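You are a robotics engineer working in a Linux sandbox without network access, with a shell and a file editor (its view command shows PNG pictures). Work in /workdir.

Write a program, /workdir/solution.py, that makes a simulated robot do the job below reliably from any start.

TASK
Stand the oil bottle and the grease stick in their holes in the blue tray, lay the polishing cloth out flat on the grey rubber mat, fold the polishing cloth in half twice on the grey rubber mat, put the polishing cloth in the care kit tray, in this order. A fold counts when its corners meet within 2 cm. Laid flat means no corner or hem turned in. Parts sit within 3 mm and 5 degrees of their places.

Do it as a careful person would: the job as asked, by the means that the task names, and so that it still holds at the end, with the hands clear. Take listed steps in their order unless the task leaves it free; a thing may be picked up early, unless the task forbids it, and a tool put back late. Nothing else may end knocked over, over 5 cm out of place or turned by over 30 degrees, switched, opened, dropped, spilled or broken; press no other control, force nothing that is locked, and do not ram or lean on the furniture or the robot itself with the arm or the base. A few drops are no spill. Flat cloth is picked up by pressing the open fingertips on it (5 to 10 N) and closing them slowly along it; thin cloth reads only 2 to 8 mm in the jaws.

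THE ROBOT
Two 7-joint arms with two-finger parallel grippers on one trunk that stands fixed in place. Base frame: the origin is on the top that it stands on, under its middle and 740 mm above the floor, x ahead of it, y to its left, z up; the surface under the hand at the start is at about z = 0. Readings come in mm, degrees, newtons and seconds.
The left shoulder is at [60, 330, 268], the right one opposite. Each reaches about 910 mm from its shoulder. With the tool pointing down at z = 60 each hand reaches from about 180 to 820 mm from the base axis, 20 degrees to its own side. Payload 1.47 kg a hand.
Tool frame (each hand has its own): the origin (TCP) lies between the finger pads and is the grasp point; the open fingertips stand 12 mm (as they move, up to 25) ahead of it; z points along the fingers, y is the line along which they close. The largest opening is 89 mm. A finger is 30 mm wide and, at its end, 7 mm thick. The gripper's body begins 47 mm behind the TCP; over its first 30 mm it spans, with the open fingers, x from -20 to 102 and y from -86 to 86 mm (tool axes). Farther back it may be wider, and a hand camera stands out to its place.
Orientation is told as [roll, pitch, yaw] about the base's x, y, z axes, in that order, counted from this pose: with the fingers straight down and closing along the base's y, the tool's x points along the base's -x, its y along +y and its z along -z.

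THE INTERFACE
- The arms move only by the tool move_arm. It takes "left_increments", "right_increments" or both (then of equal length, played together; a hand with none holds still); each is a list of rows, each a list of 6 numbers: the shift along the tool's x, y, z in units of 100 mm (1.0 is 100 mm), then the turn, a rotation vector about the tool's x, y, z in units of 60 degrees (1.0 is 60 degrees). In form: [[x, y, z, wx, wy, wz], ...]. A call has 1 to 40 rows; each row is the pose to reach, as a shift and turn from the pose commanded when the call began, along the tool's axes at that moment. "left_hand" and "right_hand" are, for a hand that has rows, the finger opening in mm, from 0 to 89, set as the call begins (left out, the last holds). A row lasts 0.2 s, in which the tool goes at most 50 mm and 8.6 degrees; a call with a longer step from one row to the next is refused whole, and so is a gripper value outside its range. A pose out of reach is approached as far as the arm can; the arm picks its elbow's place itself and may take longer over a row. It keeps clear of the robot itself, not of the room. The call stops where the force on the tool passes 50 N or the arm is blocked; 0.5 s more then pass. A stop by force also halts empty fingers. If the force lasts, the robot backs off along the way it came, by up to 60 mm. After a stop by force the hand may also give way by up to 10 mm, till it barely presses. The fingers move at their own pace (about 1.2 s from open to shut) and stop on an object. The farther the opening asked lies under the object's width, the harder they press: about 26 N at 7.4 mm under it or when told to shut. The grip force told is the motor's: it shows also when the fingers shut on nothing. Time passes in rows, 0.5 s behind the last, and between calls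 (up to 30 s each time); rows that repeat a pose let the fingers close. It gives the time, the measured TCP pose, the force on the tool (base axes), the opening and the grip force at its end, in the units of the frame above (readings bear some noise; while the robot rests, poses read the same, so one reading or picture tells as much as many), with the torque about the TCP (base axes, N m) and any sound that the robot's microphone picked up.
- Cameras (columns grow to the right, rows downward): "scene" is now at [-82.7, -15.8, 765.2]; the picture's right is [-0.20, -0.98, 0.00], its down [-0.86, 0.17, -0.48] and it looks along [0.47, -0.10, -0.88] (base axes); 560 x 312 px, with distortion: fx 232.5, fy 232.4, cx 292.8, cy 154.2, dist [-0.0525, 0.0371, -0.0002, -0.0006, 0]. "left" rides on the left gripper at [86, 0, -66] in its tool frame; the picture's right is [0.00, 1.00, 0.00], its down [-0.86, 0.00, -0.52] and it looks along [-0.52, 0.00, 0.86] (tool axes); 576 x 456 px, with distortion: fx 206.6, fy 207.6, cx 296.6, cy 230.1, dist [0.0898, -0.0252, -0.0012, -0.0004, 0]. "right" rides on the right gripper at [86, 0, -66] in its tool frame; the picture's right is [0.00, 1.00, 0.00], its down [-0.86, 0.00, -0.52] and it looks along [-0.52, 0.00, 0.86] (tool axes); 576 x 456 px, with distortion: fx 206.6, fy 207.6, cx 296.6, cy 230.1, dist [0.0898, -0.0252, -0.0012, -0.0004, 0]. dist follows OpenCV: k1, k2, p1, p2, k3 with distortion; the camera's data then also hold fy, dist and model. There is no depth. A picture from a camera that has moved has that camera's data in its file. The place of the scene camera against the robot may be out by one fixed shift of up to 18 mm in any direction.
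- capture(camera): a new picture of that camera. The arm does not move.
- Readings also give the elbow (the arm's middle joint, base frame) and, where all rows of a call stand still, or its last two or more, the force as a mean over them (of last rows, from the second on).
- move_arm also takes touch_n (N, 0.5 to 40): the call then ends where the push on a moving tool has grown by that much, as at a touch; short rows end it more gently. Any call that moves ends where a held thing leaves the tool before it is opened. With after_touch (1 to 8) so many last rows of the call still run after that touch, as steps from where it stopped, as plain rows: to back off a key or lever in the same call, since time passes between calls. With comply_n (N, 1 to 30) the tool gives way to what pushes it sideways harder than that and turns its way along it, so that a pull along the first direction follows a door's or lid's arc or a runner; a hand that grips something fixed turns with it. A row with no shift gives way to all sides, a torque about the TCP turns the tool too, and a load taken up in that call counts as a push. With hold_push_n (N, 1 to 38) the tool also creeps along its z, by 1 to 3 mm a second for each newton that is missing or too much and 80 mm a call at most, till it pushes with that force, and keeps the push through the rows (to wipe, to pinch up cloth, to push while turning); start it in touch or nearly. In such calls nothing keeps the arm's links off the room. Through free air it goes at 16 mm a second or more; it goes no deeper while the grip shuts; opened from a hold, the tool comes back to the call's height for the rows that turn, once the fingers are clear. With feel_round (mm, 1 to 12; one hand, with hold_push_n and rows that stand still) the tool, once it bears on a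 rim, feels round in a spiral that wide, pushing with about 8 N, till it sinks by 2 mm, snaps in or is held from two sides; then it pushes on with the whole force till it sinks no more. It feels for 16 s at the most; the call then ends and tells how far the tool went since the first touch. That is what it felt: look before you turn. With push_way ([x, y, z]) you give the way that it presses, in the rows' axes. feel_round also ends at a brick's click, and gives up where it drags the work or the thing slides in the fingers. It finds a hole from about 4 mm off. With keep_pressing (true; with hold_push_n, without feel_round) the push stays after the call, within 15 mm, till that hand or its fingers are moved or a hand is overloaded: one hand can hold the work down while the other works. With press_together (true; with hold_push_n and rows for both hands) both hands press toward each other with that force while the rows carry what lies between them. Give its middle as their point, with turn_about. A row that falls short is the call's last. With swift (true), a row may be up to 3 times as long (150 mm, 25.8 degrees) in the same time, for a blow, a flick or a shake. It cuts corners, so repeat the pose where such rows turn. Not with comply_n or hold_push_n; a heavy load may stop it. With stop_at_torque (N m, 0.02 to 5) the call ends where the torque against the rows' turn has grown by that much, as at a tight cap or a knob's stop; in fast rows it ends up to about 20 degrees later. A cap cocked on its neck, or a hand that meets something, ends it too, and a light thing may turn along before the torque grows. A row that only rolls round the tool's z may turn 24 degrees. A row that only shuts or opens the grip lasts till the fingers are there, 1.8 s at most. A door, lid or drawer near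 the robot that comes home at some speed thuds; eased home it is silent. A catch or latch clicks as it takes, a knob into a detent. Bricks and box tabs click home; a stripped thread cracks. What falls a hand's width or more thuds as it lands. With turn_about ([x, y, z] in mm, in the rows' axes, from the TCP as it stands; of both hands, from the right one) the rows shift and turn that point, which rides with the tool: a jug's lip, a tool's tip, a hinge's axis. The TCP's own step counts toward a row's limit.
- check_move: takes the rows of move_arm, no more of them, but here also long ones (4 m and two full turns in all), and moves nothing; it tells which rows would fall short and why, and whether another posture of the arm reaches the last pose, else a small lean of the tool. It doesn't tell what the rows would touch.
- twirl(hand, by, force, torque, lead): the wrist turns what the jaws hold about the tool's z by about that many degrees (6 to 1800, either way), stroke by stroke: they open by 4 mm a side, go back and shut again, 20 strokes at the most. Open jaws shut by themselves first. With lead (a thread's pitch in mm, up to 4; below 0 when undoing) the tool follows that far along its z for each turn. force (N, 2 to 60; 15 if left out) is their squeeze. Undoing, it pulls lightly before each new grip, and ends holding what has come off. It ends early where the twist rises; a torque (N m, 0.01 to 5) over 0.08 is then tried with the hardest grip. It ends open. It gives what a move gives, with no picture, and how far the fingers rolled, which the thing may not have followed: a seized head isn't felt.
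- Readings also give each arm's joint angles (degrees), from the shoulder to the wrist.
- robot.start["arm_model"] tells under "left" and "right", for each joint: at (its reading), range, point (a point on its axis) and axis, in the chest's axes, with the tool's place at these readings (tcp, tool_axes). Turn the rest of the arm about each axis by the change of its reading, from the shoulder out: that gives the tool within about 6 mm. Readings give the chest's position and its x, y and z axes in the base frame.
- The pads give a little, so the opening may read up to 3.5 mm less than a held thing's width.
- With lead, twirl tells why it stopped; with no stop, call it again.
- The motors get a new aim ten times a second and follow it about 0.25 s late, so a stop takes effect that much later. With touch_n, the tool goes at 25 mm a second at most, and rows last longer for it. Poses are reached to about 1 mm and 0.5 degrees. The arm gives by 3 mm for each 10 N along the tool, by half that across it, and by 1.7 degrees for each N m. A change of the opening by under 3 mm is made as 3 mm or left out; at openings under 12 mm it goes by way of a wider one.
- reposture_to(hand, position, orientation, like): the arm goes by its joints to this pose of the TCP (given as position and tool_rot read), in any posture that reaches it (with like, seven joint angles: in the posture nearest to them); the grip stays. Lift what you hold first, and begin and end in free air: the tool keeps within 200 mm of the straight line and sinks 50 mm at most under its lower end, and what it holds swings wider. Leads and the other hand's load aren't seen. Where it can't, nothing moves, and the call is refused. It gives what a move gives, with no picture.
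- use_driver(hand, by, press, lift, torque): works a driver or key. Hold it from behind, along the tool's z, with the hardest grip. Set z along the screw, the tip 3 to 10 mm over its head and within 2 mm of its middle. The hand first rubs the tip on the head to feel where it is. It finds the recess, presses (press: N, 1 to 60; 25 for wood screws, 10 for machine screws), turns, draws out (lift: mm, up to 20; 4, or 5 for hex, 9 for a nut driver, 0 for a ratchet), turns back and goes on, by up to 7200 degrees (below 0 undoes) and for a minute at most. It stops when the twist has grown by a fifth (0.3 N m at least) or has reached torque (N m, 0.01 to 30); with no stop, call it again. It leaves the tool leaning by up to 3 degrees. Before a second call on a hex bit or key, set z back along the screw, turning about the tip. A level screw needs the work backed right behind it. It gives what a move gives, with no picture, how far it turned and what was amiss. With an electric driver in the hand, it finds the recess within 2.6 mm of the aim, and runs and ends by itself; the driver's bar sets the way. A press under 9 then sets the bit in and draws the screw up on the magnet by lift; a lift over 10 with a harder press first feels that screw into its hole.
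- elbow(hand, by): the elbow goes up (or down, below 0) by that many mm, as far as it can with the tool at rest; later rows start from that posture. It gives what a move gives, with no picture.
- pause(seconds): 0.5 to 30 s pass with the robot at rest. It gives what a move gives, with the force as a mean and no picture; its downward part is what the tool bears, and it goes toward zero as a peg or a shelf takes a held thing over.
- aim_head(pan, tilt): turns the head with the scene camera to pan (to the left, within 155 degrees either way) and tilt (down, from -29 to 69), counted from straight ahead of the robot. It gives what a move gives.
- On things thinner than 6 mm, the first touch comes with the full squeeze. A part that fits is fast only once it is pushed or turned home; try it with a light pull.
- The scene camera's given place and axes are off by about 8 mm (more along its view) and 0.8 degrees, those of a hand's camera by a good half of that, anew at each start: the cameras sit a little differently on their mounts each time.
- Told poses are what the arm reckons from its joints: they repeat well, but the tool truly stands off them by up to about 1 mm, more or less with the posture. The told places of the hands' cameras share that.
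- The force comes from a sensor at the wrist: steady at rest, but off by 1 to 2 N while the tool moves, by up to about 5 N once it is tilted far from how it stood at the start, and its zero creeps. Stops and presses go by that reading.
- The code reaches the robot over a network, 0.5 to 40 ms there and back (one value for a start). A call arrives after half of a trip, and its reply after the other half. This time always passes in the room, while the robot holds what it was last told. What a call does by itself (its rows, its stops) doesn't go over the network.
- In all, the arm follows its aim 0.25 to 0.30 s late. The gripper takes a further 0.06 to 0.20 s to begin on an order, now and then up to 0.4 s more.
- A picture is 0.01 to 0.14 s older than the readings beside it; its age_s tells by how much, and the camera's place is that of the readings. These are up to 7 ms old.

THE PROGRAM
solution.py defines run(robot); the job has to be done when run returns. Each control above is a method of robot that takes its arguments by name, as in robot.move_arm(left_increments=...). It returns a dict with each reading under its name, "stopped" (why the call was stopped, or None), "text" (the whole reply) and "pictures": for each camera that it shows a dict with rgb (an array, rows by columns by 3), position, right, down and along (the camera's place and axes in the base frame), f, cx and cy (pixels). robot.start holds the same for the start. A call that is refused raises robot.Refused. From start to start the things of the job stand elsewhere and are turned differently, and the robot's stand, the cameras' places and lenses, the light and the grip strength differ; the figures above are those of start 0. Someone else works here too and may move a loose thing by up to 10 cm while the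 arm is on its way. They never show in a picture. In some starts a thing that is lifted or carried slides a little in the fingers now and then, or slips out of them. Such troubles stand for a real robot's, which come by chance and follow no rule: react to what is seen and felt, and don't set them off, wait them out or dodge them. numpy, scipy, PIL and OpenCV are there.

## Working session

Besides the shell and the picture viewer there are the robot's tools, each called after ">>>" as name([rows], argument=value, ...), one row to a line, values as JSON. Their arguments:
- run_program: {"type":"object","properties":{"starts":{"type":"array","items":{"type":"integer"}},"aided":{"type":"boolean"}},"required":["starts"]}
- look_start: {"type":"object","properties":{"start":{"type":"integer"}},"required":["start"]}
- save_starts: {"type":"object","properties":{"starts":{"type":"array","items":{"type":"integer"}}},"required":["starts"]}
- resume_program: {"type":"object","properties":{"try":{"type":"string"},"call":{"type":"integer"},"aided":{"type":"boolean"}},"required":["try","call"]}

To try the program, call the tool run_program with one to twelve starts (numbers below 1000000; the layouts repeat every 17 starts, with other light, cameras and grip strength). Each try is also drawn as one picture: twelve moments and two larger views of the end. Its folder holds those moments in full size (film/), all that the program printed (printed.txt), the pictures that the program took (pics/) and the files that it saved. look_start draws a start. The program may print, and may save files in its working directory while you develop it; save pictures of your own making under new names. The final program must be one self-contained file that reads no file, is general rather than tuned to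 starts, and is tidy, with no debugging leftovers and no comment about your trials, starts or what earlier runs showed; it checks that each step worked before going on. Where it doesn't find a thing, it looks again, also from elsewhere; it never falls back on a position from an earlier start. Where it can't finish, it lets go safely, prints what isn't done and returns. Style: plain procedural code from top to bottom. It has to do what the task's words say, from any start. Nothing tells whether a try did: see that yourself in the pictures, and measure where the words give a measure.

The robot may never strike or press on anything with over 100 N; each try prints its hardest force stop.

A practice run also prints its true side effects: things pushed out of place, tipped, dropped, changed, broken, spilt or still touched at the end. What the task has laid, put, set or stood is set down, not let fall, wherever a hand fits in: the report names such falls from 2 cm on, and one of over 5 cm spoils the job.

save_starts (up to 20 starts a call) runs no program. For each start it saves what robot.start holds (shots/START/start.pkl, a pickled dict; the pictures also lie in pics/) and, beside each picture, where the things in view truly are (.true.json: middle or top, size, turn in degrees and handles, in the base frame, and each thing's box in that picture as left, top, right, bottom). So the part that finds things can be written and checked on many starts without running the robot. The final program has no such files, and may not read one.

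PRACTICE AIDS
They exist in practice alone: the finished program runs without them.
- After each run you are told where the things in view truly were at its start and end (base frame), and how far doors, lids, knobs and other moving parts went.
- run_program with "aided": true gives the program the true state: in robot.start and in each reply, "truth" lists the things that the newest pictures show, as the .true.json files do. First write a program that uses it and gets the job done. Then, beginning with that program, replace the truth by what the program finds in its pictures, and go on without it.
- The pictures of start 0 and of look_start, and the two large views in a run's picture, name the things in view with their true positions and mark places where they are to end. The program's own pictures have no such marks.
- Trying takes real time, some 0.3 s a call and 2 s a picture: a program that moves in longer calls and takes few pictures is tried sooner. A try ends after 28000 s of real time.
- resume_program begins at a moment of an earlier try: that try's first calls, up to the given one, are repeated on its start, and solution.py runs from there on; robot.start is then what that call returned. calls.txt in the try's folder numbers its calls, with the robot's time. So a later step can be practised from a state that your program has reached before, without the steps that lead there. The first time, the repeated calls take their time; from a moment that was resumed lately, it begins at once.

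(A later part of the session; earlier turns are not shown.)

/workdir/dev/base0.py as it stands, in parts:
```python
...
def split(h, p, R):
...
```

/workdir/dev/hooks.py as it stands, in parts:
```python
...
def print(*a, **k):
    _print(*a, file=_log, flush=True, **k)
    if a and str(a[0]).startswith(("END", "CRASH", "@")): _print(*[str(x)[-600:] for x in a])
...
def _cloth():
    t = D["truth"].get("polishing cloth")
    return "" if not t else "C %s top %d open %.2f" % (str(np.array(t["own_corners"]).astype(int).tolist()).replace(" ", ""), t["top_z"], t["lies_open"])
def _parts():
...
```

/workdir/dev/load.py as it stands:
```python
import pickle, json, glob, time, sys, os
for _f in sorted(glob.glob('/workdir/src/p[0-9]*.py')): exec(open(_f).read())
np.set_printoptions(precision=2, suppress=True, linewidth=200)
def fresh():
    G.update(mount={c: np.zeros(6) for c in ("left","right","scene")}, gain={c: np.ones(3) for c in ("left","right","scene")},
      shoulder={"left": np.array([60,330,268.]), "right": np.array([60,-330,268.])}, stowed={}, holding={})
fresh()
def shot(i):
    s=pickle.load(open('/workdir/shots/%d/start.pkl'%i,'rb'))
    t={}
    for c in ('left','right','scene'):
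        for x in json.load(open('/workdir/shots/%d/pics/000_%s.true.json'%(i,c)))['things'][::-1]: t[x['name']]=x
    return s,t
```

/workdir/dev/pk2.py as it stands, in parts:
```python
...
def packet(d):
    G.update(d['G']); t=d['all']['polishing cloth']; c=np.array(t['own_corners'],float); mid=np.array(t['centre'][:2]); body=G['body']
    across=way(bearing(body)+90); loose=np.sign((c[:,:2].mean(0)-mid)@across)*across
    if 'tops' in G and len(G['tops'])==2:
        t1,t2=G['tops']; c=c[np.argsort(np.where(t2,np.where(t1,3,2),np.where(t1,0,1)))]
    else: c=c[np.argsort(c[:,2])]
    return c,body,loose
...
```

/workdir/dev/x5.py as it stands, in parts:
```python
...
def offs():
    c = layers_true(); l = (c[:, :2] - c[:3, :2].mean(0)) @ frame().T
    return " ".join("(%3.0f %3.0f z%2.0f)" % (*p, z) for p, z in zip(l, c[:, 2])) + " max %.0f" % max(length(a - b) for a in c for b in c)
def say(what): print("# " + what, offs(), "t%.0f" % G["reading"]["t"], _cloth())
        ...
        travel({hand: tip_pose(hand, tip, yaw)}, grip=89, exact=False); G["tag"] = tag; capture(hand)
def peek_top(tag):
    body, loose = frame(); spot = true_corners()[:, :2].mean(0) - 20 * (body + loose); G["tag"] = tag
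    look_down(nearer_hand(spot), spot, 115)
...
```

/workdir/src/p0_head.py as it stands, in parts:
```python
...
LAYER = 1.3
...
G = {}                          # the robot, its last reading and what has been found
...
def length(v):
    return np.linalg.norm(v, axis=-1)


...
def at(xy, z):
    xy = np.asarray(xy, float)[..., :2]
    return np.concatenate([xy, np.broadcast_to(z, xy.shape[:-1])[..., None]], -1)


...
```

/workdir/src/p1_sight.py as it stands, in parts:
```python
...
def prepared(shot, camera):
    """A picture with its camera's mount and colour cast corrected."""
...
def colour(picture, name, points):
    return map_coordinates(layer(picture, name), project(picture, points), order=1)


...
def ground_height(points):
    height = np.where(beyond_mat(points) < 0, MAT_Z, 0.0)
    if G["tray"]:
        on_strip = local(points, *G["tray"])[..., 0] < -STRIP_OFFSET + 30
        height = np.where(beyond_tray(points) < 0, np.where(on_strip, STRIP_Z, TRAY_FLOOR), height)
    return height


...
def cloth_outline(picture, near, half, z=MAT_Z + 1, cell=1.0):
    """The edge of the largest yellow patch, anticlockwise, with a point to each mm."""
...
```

View /workdir/tmp/a.png

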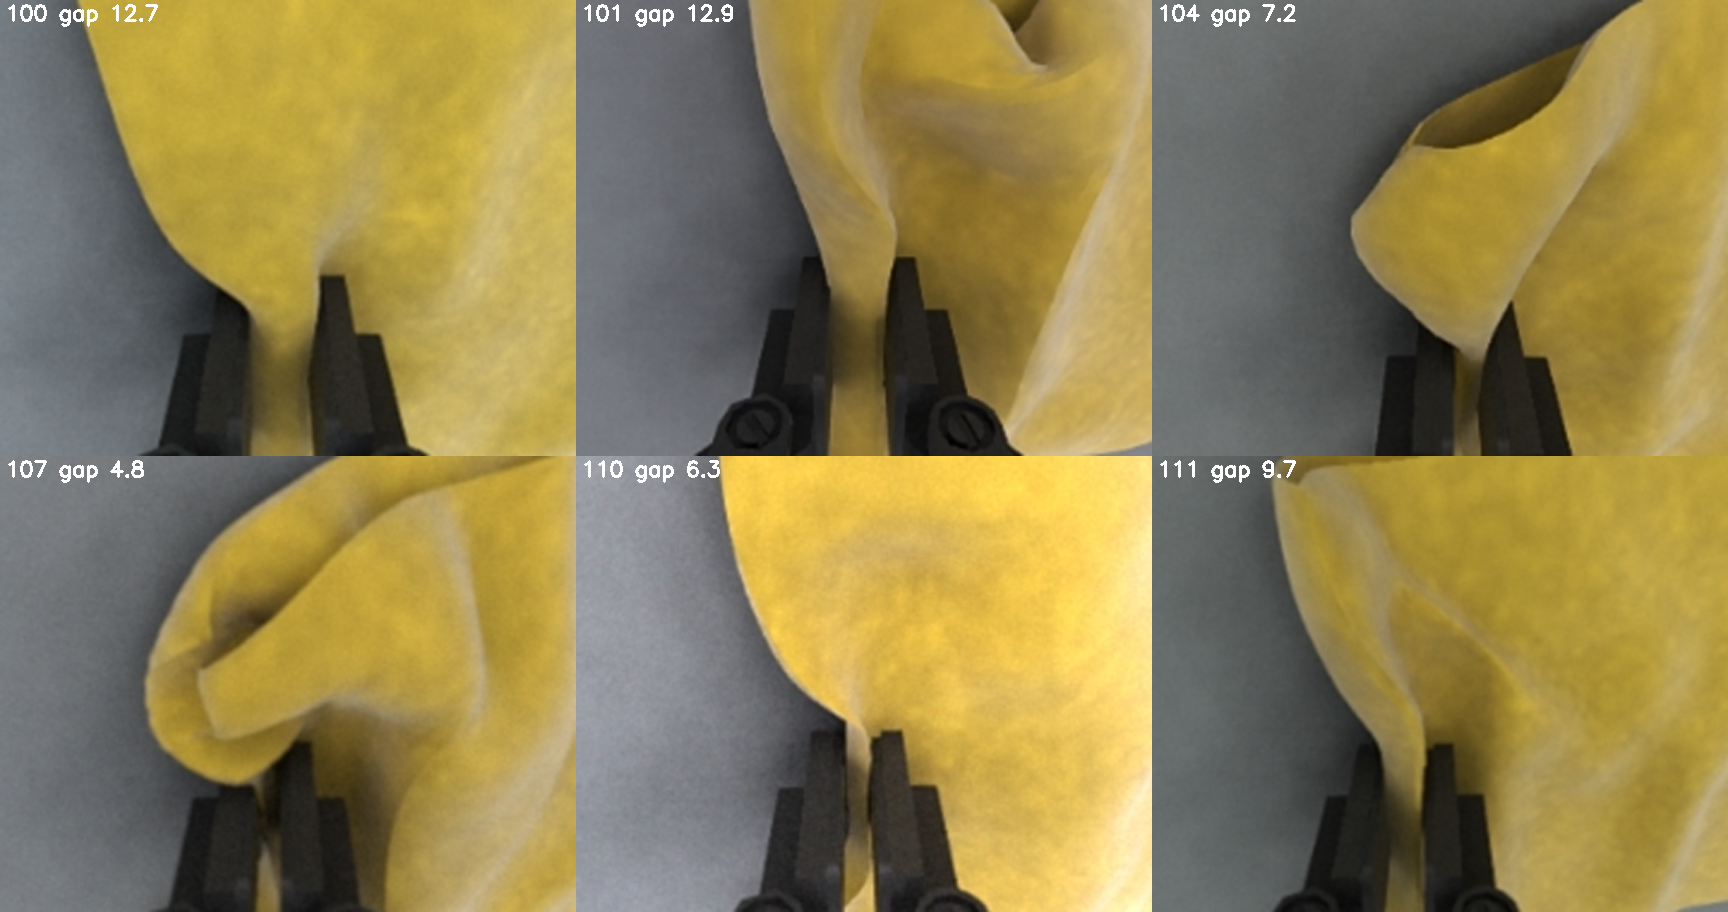

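```bash
cd /workdir; cat > tmp/t8.py <<'EOF'
import sys; sys.argv=['x']
exec(open('/workdir/dev/pk2.py').read())
def top_layer_lag(picture, corner, axes):
    z = ground_height(corner - 40 * axes.sum(0)) + 4 * LAYER
    outline = cloth_outline(picture, corner, 120, z)
    near = outline[length(outline - corner) < 45]
    corner = (near @ axes.T).max(0) @ axes
    depth, slope, run = np.arange(-8, 40, 0.5), np.linspace(-0.25, 0.25, 11), np.arange(18, 56, 2)
    lags = []; sc=[]
    for out, along in (axes, axes[::-1]):
        lines = corner - (depth[:, None, None] + slope[:, None] * run)[..., None] * out - run[:, None] * along
        inside, edge = (colour(picture, "redness", at(lines - by * out, z)) for by in (1.5, -1))
        contrast = np.percentile((inside - edge) / (inside + 10), 30, axis=-1)
        contrast = contrast * (depth[:,None] + slope * 35 > -3)
        best=contrast.max(1); mid = (depth[:, None] + slope * 36)
        strong = contrast > TH
        if not strong.any(): lags.append(0); sc.append(0); continue
        group = strong & (mid > mid[strong].max() - 3)
        k = np.unravel_index(np.argmax(contrast * group), contrast.shape)
        lags.append(depth[k[0]] + 8 * slope[k[1]]); sc.append(contrast[k])
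    return np.array(lags), np.array(sc)
TH=0.035
rows=[]
for f in sorted(glob.glob('/workdir/runs/08[467]_start*/v*peek*.pkl')):
    d=pickle.load(open(f,'rb'))
    if d['G']['folds']!=2 or d['all']['polishing cloth']['lies_open']>0.3: continue
    G.pop('tops',None); G.pop('tag',None)
    c,body,loose=packet(d); pic=prepared(d['pic'],d['cam']); F=np.array([body,loose]); l=c[:,:2]@F.T
    lag,sc=top_layer_lag(pic,l.max(0)@F+np.random.randn(2)*3,F)
    print(f.split('/')[-2].replace('_start',':'),'top ' if 'peek_top' in f else 'side',G.get('tag',''),'seen',lag.round(),sc.round(2),'=%.0f'%length(np.maximum(lag,0)),'true',(l.max(0)-l[3]).round(),'z%.0f'%c[3,2],'max %.0f'%max(length(a-b) for a in c for b in c))
EOF
python3 tmp/t8.py
```

```text
086:17 side  seen [19.  9.] [0.17 0.11] =21 true [10.  8.] z10 max 20
086:18 side  seen [11. 13.] [0.14 0.14] =17 true [6. 8.] z19 max 15
086:19 side  seen [ 8. 20.] [0.1  0.16] =21 true [ 3. 18.] z10 max 20
086:22 side  seen [10. 14.] [0.19 0.15] =17 true [ 8. 13.] z9 max 15
086:24 side  seen [16. 12.] [0.17 0.14] =20 true [13. 12.] z10 max 18
086:27 side  seen [11. 14.] [0.18 0.07] =18 true [4. 9.] z16 max 15
086:30 side  seen [25. 18.] [0.04 0.09] =31 true [10. 21.] z29 max 33
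086:31 side  seen [13. 24.] [0.12 0.07] =27 true [ 9. 22.] z9 max 24
086:32 side  seen [ 6. 14.] [0.15 0.19] =15 true [ 5. 12.] z10 max 18
086:33 side  seen [22. -2.] [0.13 0.4 ] =22 true [19.  0.] z11 max 22
087:100 side fold2 seen [8. 9.] [0.15 0.19] =12 true [7. 2.] z9 max 10
087:100 top  fold2 seen [8. 2.] [0.12 0.17] =9 true [7. 2.] z9 max 10
087:100 top  wiped seen [-0.  5.] [0.12 0.22] =5 true [3. 2.] z9 max 10
087:100 side drawn seen [21. -3.] [0.16 0.6 ] =21 true [18.  0.] z10 max 18
087:100 top  drawn seen [20. -3.] [0.12 0.62] =20 true [18.  0.] z10 max 18
087:100 top  end seen [ 9. -3.] [0.17 0.57] =9 true [9. 0.] z10 max 13
087:101 side fold2 seen [12. 17.] [0.13 0.15] =21 true [ 8. 13.] z14 max 15
087:101 top  fold2 seen [10. 12.] [0.11 0.07] =15 true [ 8. 13.] z14 max 15
087:101 top  wiped seen [2. 1.] [0.27 0.32] =2 true [3. 5.] z10 max 12
087:101 side drawn seen [5. 1.] [0.43 0.32] =5 true [2. 4.] z12 max 19
087:101 top  drawn seen [1. 2.] [0.55 0.37] =2 true [2. 4.] z12 max 19
087:101 top  end seen [2. 0.] [0.49 0.42] =2 true [2. 4.] z12 max 19
087:104 side fold2 seen [3. 6.] [0.14 0.09] =7 true [2. 7.] z8 max 8
087:104 top  fold2 seen [ 2. -1.] [0.15 0.09] =2 true [2. 7.] z8 max 8
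087:104 top  wiped seen [-2.  3.] [0.25 0.28] =3 true [2. 5.] z8 max 8
087:104 side drawn seen [7. 1.] [0.22 0.54] =7 true [0. 4.] z9 max 6
087:104 top  drawn seen [2. 1.] [0.26 0.55] =2 true [0. 4.] z9 max 6
087:104 top  end seen [1. 0.] [0.3  0.49] =1 true [0. 4.] z9 max 6
087:107 side fold2 seen [26.  4.] [0.21 0.11] =26 true [18.  6.] z7 max 20
087:107 top  fold2 seen [22. -1.] [0.19 0.08] =22 true [18.  6.] z7 max 20
087:107 top  wiped seen [ 1. -3.] [0.3  0.28] =1 true [3. 5.] z9 max 24
087:107 side drawn seen [11. -2.] [0.27 0.46] =11 true [4. 4.] z9 max 33
087:107 top  drawn seen [ 8. -0.] [0.35 0.5 ] =8 true [4. 4.] z9 max 33
087:107 top  end seen [10. -0.] [0.29 0.49] =10 true [4. 4.] z9 max 33
087:110 side fold2 seen [22. 11.] [0.23 0.2 ] =25 true [ 9. 10.] z13 max 13
087:110 top  fold2 seen [12.  8.] [0.14 0.15] =15 true [ 9. 10.] z13 max 13
087:110 top  wiped seen [9. 7.] [0.2  0.11] =11 true [4. 8.] z12 max 14
087:110 side drawn seen [22. -0.] [0.16 0.52] =22 true [18.  1.] z10 max 19
087:110 top  drawn seen [20.  1.] [0.12 0.58] =20 true [18.  1.] z10 max 19
087:110 top  end seen [13. -1.] [0.16 0.54] =13 true [16.  0.] z10 max 19
087:111 side fold2 seen [7. 2.] [0.15 0.31] =8 true [5. 2.] z11 max 14
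087:111 top  fold2 seen [4. 1.] [0.09 0.36] =4 true [5. 2.] z11 max 14
087:111 top  wiped seen [0. 0.] [0.19 0.32] =1 true [2. 3.] z10 max 15
087:111 side drawn seen [ 1. -0.] [0.28 0.47] =1 true [0. 2.] z11 max 13
087:111 top  drawn seen [-0.  1.] [0.52 0.52] =1 true [0. 2.] z11 max 13
087:111 top  end seen [1. 1.] [0.49 0.54] =1 true [0. 2.] z11 max 13
```

```bash
cd /workdir; wc -l src/*.py dev/*.py; cat src/p0_head.py
```

```text
   391 src/p0_head.py
   504 src/p1_sight.py
   194 src/p2_parts.py
   441 src/p3_cloth.py
   259 src/p4_fold.py
    43 src/p5_run.py
    30 dev/an1.py
    16 dev/an2.py
    18 dev/an3.py
    16 dev/an4.py
   174 dev/base0.py
     8 dev/crop.py
    30 dev/cs.py
    26 dev/e1.py
    28 dev/e10.py
    46 dev/e11.py
    36 dev/e12.py
    32 dev/e13.py
    54 dev/e14.py
    22 dev/e15.py
    25 dev/e16.py
    37 dev/e17.py
    27 dev/e18.py
    27 dev/e19.py
    28 dev/e2.py
    42 dev/e20.py
    43 dev/e21.py
    32 dev/e22.py
    42 dev/e3.py
    36 dev/e4.py
    27 dev/e5.py
    41 dev/e6.py
    41 dev/e7.py
    34 dev/e8.py
    27 dev/e9.py
     6 dev/ed.py
    22 dev/fl.py
    70 dev/hooks.py
    80 dev/klib.py
    36 dev/lay.py
    13 dev/load.py
    24 dev/m1.py
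    26 dev/m2.py
    18 dev/m3.py
    11 dev/m4.py
   113 dev/mlib.py
    72 dev/mock.py
    21 dev/mont.py
    11 dev/n1.py
     3 dev/n2.py
    11 dev/n3.py
     7 dev/n4.py
    63 dev/nlib.py
     3 dev/o1.py
    43 dev/olib.py
    23 dev/pk.py
    25 dev/pk2.py
    24 dev/pm.py
    19 dev/q1.py
     7 dev/r1.py
    17 dev/res.py
    14 dev/sum.py
     8 dev/tr.py
     1 dev/trace.py
    21 dev/tv.py
    20 dev/tv2.py
   202 dev/vis0.py
    14 dev/x1.py
    18 dev/x2.py
    33 dev/x3.py
    48 dev/x4.py
   125 dev/x5.py
    32 dev/y1.py
     5 dev/y2.py
    13 dev/y3.py
    82 dev/ylib.py
    39 dev/z1.py
    13 dev/z2.py
    22 dev/z3.py
    21 dev/z4.py
     7 dev/zoom.py
  4383 total
"""Stow the oil bottle and the grease stick, then flatten, fold and stow the polishing cloth.

Lengths are in mm and angles in degrees, in the robot's base frame. A step that
finds it has not worked raises RuntimeError; its caller lets go, looks again and
starts over from what it sees.
"""
import itertools

import cv2
import numpy as np
from scipy.ndimage import gaussian_filter1d, map_coordinates, maximum_filter1d
from scipy.optimize import least_squares, minimize
from scipy.spatial.transform import Rotation

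HANDS = ("left", "right")
OTHER = {"left": "right", "right": "left"}
SIDE = {"left": 1, "right": -1}
UP = np.array([0.0, 0.0, 1.0])
TOOL_DOWN = np.diag([-1.0, 1.0, -1.0])
TIP = 25.0                      # shut fingertips ahead of the TCP
CLEAR = 150.0                   # TCP height that clears everything on the table
HOVER = 82.0                    # how far above its grasp a hand clears a part
LOW, OVER_TRAY = 14.0, 46.0     # a carried part's foot above the table, and above the tray
APART = 225.0                   # hands this far apart cannot meet, however they are turned
EASY_POSTURE = (-25, -10, 0, 115, 0, 75)
GRIPPER = np.array([(x, y, z) for x in (-15, 15) for half, z in ((35, 22), (45, -10), (70, -47)) for y in (-half, half)]
                   + [(x, y, -47) for x in (45, 75, 102) for y in (-30, 0, 30)])

MAT_SIZE, MAT_Z = (410.0, 370.0), 3.0
TRAY_SIZE, TRAY_Z, TRAY_FLOOR = (234.0, 294.0), 30.0, 4.0
STRIP_Z, HOLE_FLOOR, STRIP_OFFSET, HOLE_OFFSET, BAY_OFFSET = 27.0, 6.0, 115.0, 68.5, 30.0
BAY, CLOTH = 224.0, 330.0
FLAT_WIDTH = 265.0              # about how far apart the hands hold a hem

LAYER = 1.3
PUSH = 9                        # N, of the fingertips on cloth

# Stances of the fingers at an edge of the cloth: how far inside it the inner one stands, and their gap.
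# On the folded cloth it first draws the top layer back, as the bottom layer will lag when it is dragged.
PINCH = [(42, gap) for gap in (54, 38, 25, 14, 0)]
PINCH_FLAT = [(60, gap) for gap in (44, 33, 23, 13, 0)]
PINCH_FOLDED = [(36, 54), (44, 54), (44, 38), (44, 25), (44, 14), (44, 0)]
SMOOTH = [(64, gap) for gap in (40, 52, 64, 74)]
SMOOTH_LONG = [(72, gap) for gap in (20, 33, 46, 59, 72, 84)]
WIPE = [(depth, 20) for depth in (72, 67, 62)]
RIDGE_GAPS = (46, 35, 24, 12, 0)

# Ways of the fingertips, as distance toward the cloth's body and height above the mat.
# They end a little above it, where a pinched edge has room to spring open.
DRAG = [(430, 440), (380, 330), (30, 50), (0, 30)]
TRAIL = [(310, 310), (280, 270), (20, 42), (0, 26)]
LAYS = [[(lead, 316), (lead - 45, 272), (20, 50), (0, 24)] for lead in (360, 332, 300)]
FOLD_LAYS = [[(lead, 170), (lead - 15, 150), (0.72 * lead, 130), (0.47 * lead, 94), (45, 43), (0, 24)] for lead in (320, 290, 260, 230)]
INTO_BAY = [(215, 56), (150, 56), (70, 46), (20, 32), (0, 22)]

# By the layers that a fold takes: the half turns that the hands may have, and the rolls with which they may lay it down.
FLIPS = {1: (0, 180), 2: (0,)}
ROLLS = {1: (0,), 2: (42, 35, 28, 20)}

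# Outlines are rings (height from, radius from, height to, radius to, colour). The
# first of the colours is the one to search for, and lies about the key height.
PARTS = {
    "oil bottle": {
        "width": 32, "height": 94, "hole": 17.4, "colours": ("red", "yellow", "white"), "key height": 75,
        "outline": [(0, 15.8, 26.5, 15.8, "white"), (26.5, 15.8, 52, 15.8, "yellow"), (52, 15.8, 57, 15, "white"),
                    (57, 15, 65.5, 9, "white"), (65.5, 8.5, 76.7, 8.5, "red"), (76.7, 3.4, 94, 1.6, "red")]},
    "grease stick": {
        "width": 22, "height": 64, "hole": 12.2, "colours": ("sky", "black"), "key height": 24,
        "outline": [(1.5, 10, 52.4, 10.3, "sky"), (52.4, 10.6, 64, 10.6, "black")]},
}

G = {}                          # the robot, its last reading and what has been found


# ---------------------------------------------------------------- geometry

def way(angle):
    return np.array([np.cos(np.radians(angle)), np.sin(np.radians(angle))])


def bearing(v):
    return np.degrees(np.arctan2(v[1], v[0]))


def wrap(angle):
    return (angle + 180) % 360 - 180


def length(v):
    return np.linalg.norm(v, axis=-1)


def unit(v):
    return v / np.maximum(length(v), 1e-9)[..., None]


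def at(xy, z):
    xy = np.asarray(xy, float)[..., :2]
    return np.concatenate([xy, np.broadcast_to(z, xy.shape[:-1])[..., None]], -1)


def local(points, middle, angle):
    """Points of the table in the axes of something that lies at middle, turned by angle."""
    return (np.asarray(points)[..., :2] - middle) @ np.c_[way(angle), way(angle + 90)]


def beyond_mat(points):
    """How far points lie outside the mat; below zero inside it."""
    return (np.abs(local(points, *G["mat"])) - np.divide(MAT_SIZE, 2)).max(-1)


def beyond_tray(points):
    return (np.abs(local(points, *G["tray"])) - np.divide(TRAY_SIZE[::-1], 2)).max(-1)


def turn(vector):
    return Rotation.from_rotvec(np.radians(vector)).as_matrix()


def leaning(direction, angle):
    """The turn that swings downward fingers toward a level direction."""
    return turn(angle * np.array([direction[1], -direction[0], 0.0]))


def tool(yaw):
    return turn(yaw * UP) @ TOOL_DOWN


# ---------------------------------------------------------------- reach

def azimuth(hand, p):
    return bearing(p[:2] - G["shoulder"][hand][:2])


def wrist_turn(hand, p, yaw):
    """Where the last joint stands in its travel, 0 to 360; it cannot pass those ends."""
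    return SIDE[hand] * (yaw - azimuth(hand, p)) % 360


def overreach(hand, p, R, margin=0):
    """By how much the wrist would be too far from the shoulder or too near to it."""
    out = p - G["shoulder"][hand]
    wrist = out - 247 * R[:, 2] - 76 * unit(out - (out @ R[:, 2]) * R[:, 2])
    return max(length(wrist) - 635 + margin, 168 + margin - wrist[:2] @ unit(out[:2]), 0)


def lean_needed(hand, tip):
    """The least lean, outward or (below zero) inward, with which the fingertips reach tip."""
    out = tip - G["shoulder"][hand]
    angles = np.array(sorted(np.arange(-46, 47, 2.0), key=abs))
    s, c = np.sin(np.radians(angles)), np.cos(np.radians(angles))
    radius = length(out[:2]) - (247 + TIP) * s - 76 * c
    height = out[2] + (247 + TIP) * c - 76 * s
    miss = np.maximum(np.maximum(np.hypot(radius, height) - 622, 172 - radius), 0)
    return angles[np.argmin(miss)], miss.min()


def tip_pose(hand, tip, yaw):
    """The pose with the fingertips at tip, upright where the arm allows."""
    R = leaning(way(azimuth(hand, tip)), lean_needed(hand, tip)[0]) @ tool(yaw)
    return tip - TIP * R[:, 2], R


def nearness(hand, tip):
    """By how much the fingertips are too near the robot's own body or the stowed parts."""
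    cost = max(150 - length(tip[:2] - G["shoulder"][hand][:2]), 0) * (tip[2] < 200)
    cost += max(260 - length(tip[:2] - G["shoulder"][OTHER[hand]][:2]), 0)
    cost += max(170 - length(tip[:2]), 0)
    return cost + sum(max(120 - length(tip[:2] - place), 0) for place in G["stowed"].values()) * (tip[2] < 110) / 2


def strain(hand, tip):
    """How awkward a place is for a hand: its lean, and its nearness to what it must not touch."""
    lean, miss = lean_needed(hand, tip)
    return abs(lean) + 3 * miss + nearness(hand, tip)


def yaw_cost(hand, tips, yaws):
    """How badly a run of poses suits the last joint, or swings the camera into something."""
    angles = np.unwrap([wrist_turn(hand, p, yaw) for p, yaw in zip(tips, yaws)], period=360)
    cost = 10 * max(14 - angles.min(), angles.max() - 346, 0) + np.abs(angles - 170).max() / 40
    for tip, yaw in zip(tips, yaws):
        camera = tip[:2] - 95 * way(yaw)
        cost += max(110 - length(camera), 0)
        cost += sum(max(130 - length(camera - G["shoulder"][h][:2]), 0) for h in HANDS)
        cost += sum(max(85 - length(camera - place), 0) for place in G["stowed"].values()) * (tip[2] < 70)
        if OTHER[hand] in G["holding"]:
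            cost += max(170 - length(camera - pose_of(OTHER[hand])[0][:2]), 0)
    return cost


def best_yaw(hand, tips, yaws):
    """The fingers look alike after half a turn: give the first yaw in its better version."""
    return yaws[0] + min((0, 180), key=lambda k: yaw_cost(hand, tips, np.add(yaws, k)))


# ---------------------------------------------------------------- motion

def reading(hand, name):
    return G["reading"][hand + "_" + name]


def pose_of(hand):
    R = Rotation.from_euler("xyz", reading(hand, "tool_rot"), degrees=True).as_matrix()
    return np.array(reading(hand, "position"), float), R @ TOOL_DOWN


def shifted(hand, by):
    p, R = pose_of(hand)
    return p + by, R


def yaw_and_lean(hand, p, R):
    axis = np.cross(-UP, R[:, 2])
    lean = unit(axis) * np.degrees(np.arctan2(length(axis), -R[2, 2]))
    turned = wrist_turn(hand, p, bearing(-(turn(lean).T @ R)[:, 0]))
    if np.allclose(p, pose_of(hand)[0]) and np.allclose(R, pose_of(hand)[1]):
        joint = reading(hand, "joint angles")[6] + 180
        turned = joint + wrap(turned - joint)
    return azimuth(hand, p) + SIDE[hand] * turned, lean


def between(hand, start, end, count, arc):
    """Poses from start to end, straight or in an arc about the shoulder, within the last joint's travel."""
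    (p0, _), (p1, _) = start, end
    (yaw0, lean0), (yaw1, lean1) = yaw_and_lean(hand, *start), yaw_and_lean(hand, *end)
    centre = G["shoulder"][hand][:2]
    poses = []
    for t in np.arange(1, count + 1) / count:
        p = p0 + t * (p1 - p0)
        if arc:
            radius = (1 - t) * length(p0[:2] - centre) + t * length(p1[:2] - centre)
            p = at(centre + radius * way((1 - t) * azimuth(hand, p0) + t * azimuth(hand, p1)), p[2])
        poses.append((p, turn(lean0 + t * (lean1 - lean0)) @ tool(yaw0 + t * (yaw1 - yaw0))))
    return poses


def increment(start, end):
    (p0, R0), (p1, R1) = start, end
    return np.r_[R0.T @ (p1 - p0) / 100, np.degrees(Rotation.from_matrix(R0.T @ R1).as_rotvec()) / 60]


def rows_needed(hand, start, end, step, arc):
    poses = [start] + between(hand, start, end, 12, arc)
    steps = np.array([increment(a, b) for a, b in zip(poses, poses[1:])])
    return max(1, int(np.ceil(12 * max(100 * length(steps[:, :3]).max() / step, 60 * length(steps[:, 3:]).max() / 8))))


def play(paths, grip=None, starts=None, **options):
    """Run one call's worth of poses for each hand, counted from its start or else from where it is."""
    for hand, poses in paths.items():
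        options[hand + "_increments"] = [increment(starts[hand] if starts else pose_of(hand), pose).tolist() for pose in poses]
        if grip is not None:
            options[hand + "_hand"] = float(grip)
    try:
        G["reading"] = G["robot"].move_arm(**options)
    except G["robot"].Refused as refusal:
        raise RuntimeError("a move was refused: %s" % refusal)
    return G["reading"]["stopped"]


def move(goals, step=45, grip=None, rest=0, arc=False, exact=True, **options):
    """Take the hands, in step, through their lists of poses. True if a touch ended the move."""
    goals = {hand: list(poses) for hand, poses in goals.items()}
    for _ in range(12):
        paths, stage = {hand: [] for hand in goals}, []
        starts = {hand: pose_of(hand) for hand in goals}
        for k, ends in enumerate(zip(*goals.values())):
            ends = dict(zip(goals, ends))
            count = max(rows_needed(hand, starts[hand], ends[hand], step, arc) for hand in goals)
            for hand in goals:
                paths[hand] += between(hand, starts[hand], ends[hand], count, arc)
            starts = ends
            stage += [k] * count
        paths = {hand: (poses + poses[-1:] * rest)[:40] for hand, poses in paths.items()}
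        stopped = play(paths, grip, **options)
        grip, done = None, 40
        if stopped and "left the tool" in stopped:
            # Cloth that settles in the jaws is told in the same words as a loss.
            check_hold()
            done = int(stopped.split("row ")[1].split()[0]) - 1
        elif stopped and "touch_n" in options:
            return True
        elif stopped:
            raise RuntimeError("the arm was stopped: " + stopped)
        elif exact:
            for hand, poses in paths.items():
                miss = increment(pose_of(hand), poses[-1])
                if 100 * length(miss[:3]) > 12 or 60 * length(miss[3:]) > 6:
                    raise RuntimeError("the %s hand fell short of its aim" % hand)
        if done >= len(stage):
            check_hold()
            return False
        goals = {hand: poses[stage[done]:] for hand, poses in goals.items()}
    raise RuntimeError("a move kept being stopped")


def in_reach(goals):
    """Whether the hands can go through their lists of poses, in step, from where they are."""
    rows = {}
    for hand, poses in goals.items():
        legs = [between(hand, *leg, 3, k == 0) for k, leg in enumerate(itertools.pairwise([pose_of(hand), *poses]))]
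        rows[hand + "_increments"] = [increment(pose_of(hand), pose).tolist() for leg in legs for pose in leg]
    try:
        return "short" not in G["robot"].check_move(**rows)["text"]
    except G["robot"].Refused:
        return False


def check_hold():
    for hand, least in G["holding"].items():
        if reading(hand, "finger_gap") < least:
            raise RuntimeError("the %s hand lost its hold" % hand)


def stay(hands, rows=1, grip=None, **options):
    return play({hand: [pose_of(hand)] * rows for hand in hands}, grip, **options)


def release(hands, gap):
    for hand in hands:
        G["holding"].pop(hand, None)
    stay(hands, 3, gap)


def parked(hand):
    """Off to the hand's own side, with its wrist turned much as it is."""
    angle = SIDE[hand] * 25
    turned = np.clip(reading(hand, "joint angles")[6] + 180, 60, 300)
    return at(G["shoulder"][hand][:2] + 380 * way(angle), 300), tool(angle + SIDE[hand] * turned)


def untwist(hand):
    """Park an arm anew whose shoulder has wound up toward the end of its travel."""
    joints = reading(hand, "joint angles")
    if abs(joints[0]) > 125 or abs(joints[2]) > 100:
        p, R = pose_of(hand)
        move({hand: [(at(p, max(p[2], 230)), R)]}, exact=False)
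        p, R = parked(hand)
        try:
            G["reading"] = G["robot"].reposture_to(hand=hand, position=p.tolist(), orientation=[0, 0, float(bearing(-R[:, 0]))],
                                                   like=[*EASY_POSTURE, joints[6]])
        except G["robot"].Refused as refusal:
            print("The %s arm stays as it is: %s" % (hand, refusal))


def travel(goals, **options):
    """Take empty hands to their poses over everything on the table; an idle hand makes room."""
    empty = [hand for hand in HANDS if hand not in G["holding"]]
    for hand in empty:
        if hand not in goals or length(goals[hand][0] - pose_of(hand)[0]) > 100:
            untwist(hand)
    travel_together({hand: parked(hand) for hand in empty if hand not in goals and length(pose_of(hand)[0] - parked(hand)[0]) > 30},
                    grip=89, exact=False)
    travel_together(goals, **options)


def travel_together(goals, **options):
    routes = {}
    for hand, (p1, R1) in goals.items():
        p0, R0 = pose_of(hand)
        floor = CLEAR if length(increment((p0, R0), (at(p1, p0[2]), R1))) > 0.7 else 0
        if p0[2] < max(floor, 80) - 10:
            move({hand: [(at(p0, max(floor, 80)), R0)]}, exact=False)
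        routes[hand] = [(at(p1, max(p1[2], floor)), R1), (p1, R1)]
    if routes:
        move(routes, arc=True, **options)


def let_go():
    """Set down whatever is still in the fingers, open them and draw the hands up."""
    holding = [hand for hand in G["holding"] if reading(hand, "finger_gap") >= G["holding"][hand]]
    G["holding"].clear()

    def to_height(hands, z, **options):
        if hands:
            move({hand: [(at(pose_of(hand)[0], z), pose_of(hand)[1])] for hand in hands}, exact=False, **options)

    def open_and_leave(hand):
        if pose_of(hand)[0][2] < CLEAR:
            stay([hand], 3, max(50, reading(hand, "finger_gap")))
            to_height([hand], CLEAR)

    steps = [lambda: to_height([hand for hand in holding if pose_of(hand)[0][2] > 130], 130),
             lambda: to_height([hand for hand in holding if pose_of(hand)[0][2] > 60], 45, step=5, touch_n=4),
             *(lambda hand=hand: open_and_leave(hand) for hand in HANDS)]
    for step in steps:
        try:
            step()
        except RuntimeError as trouble:
            print("While letting go:", trouble)
```

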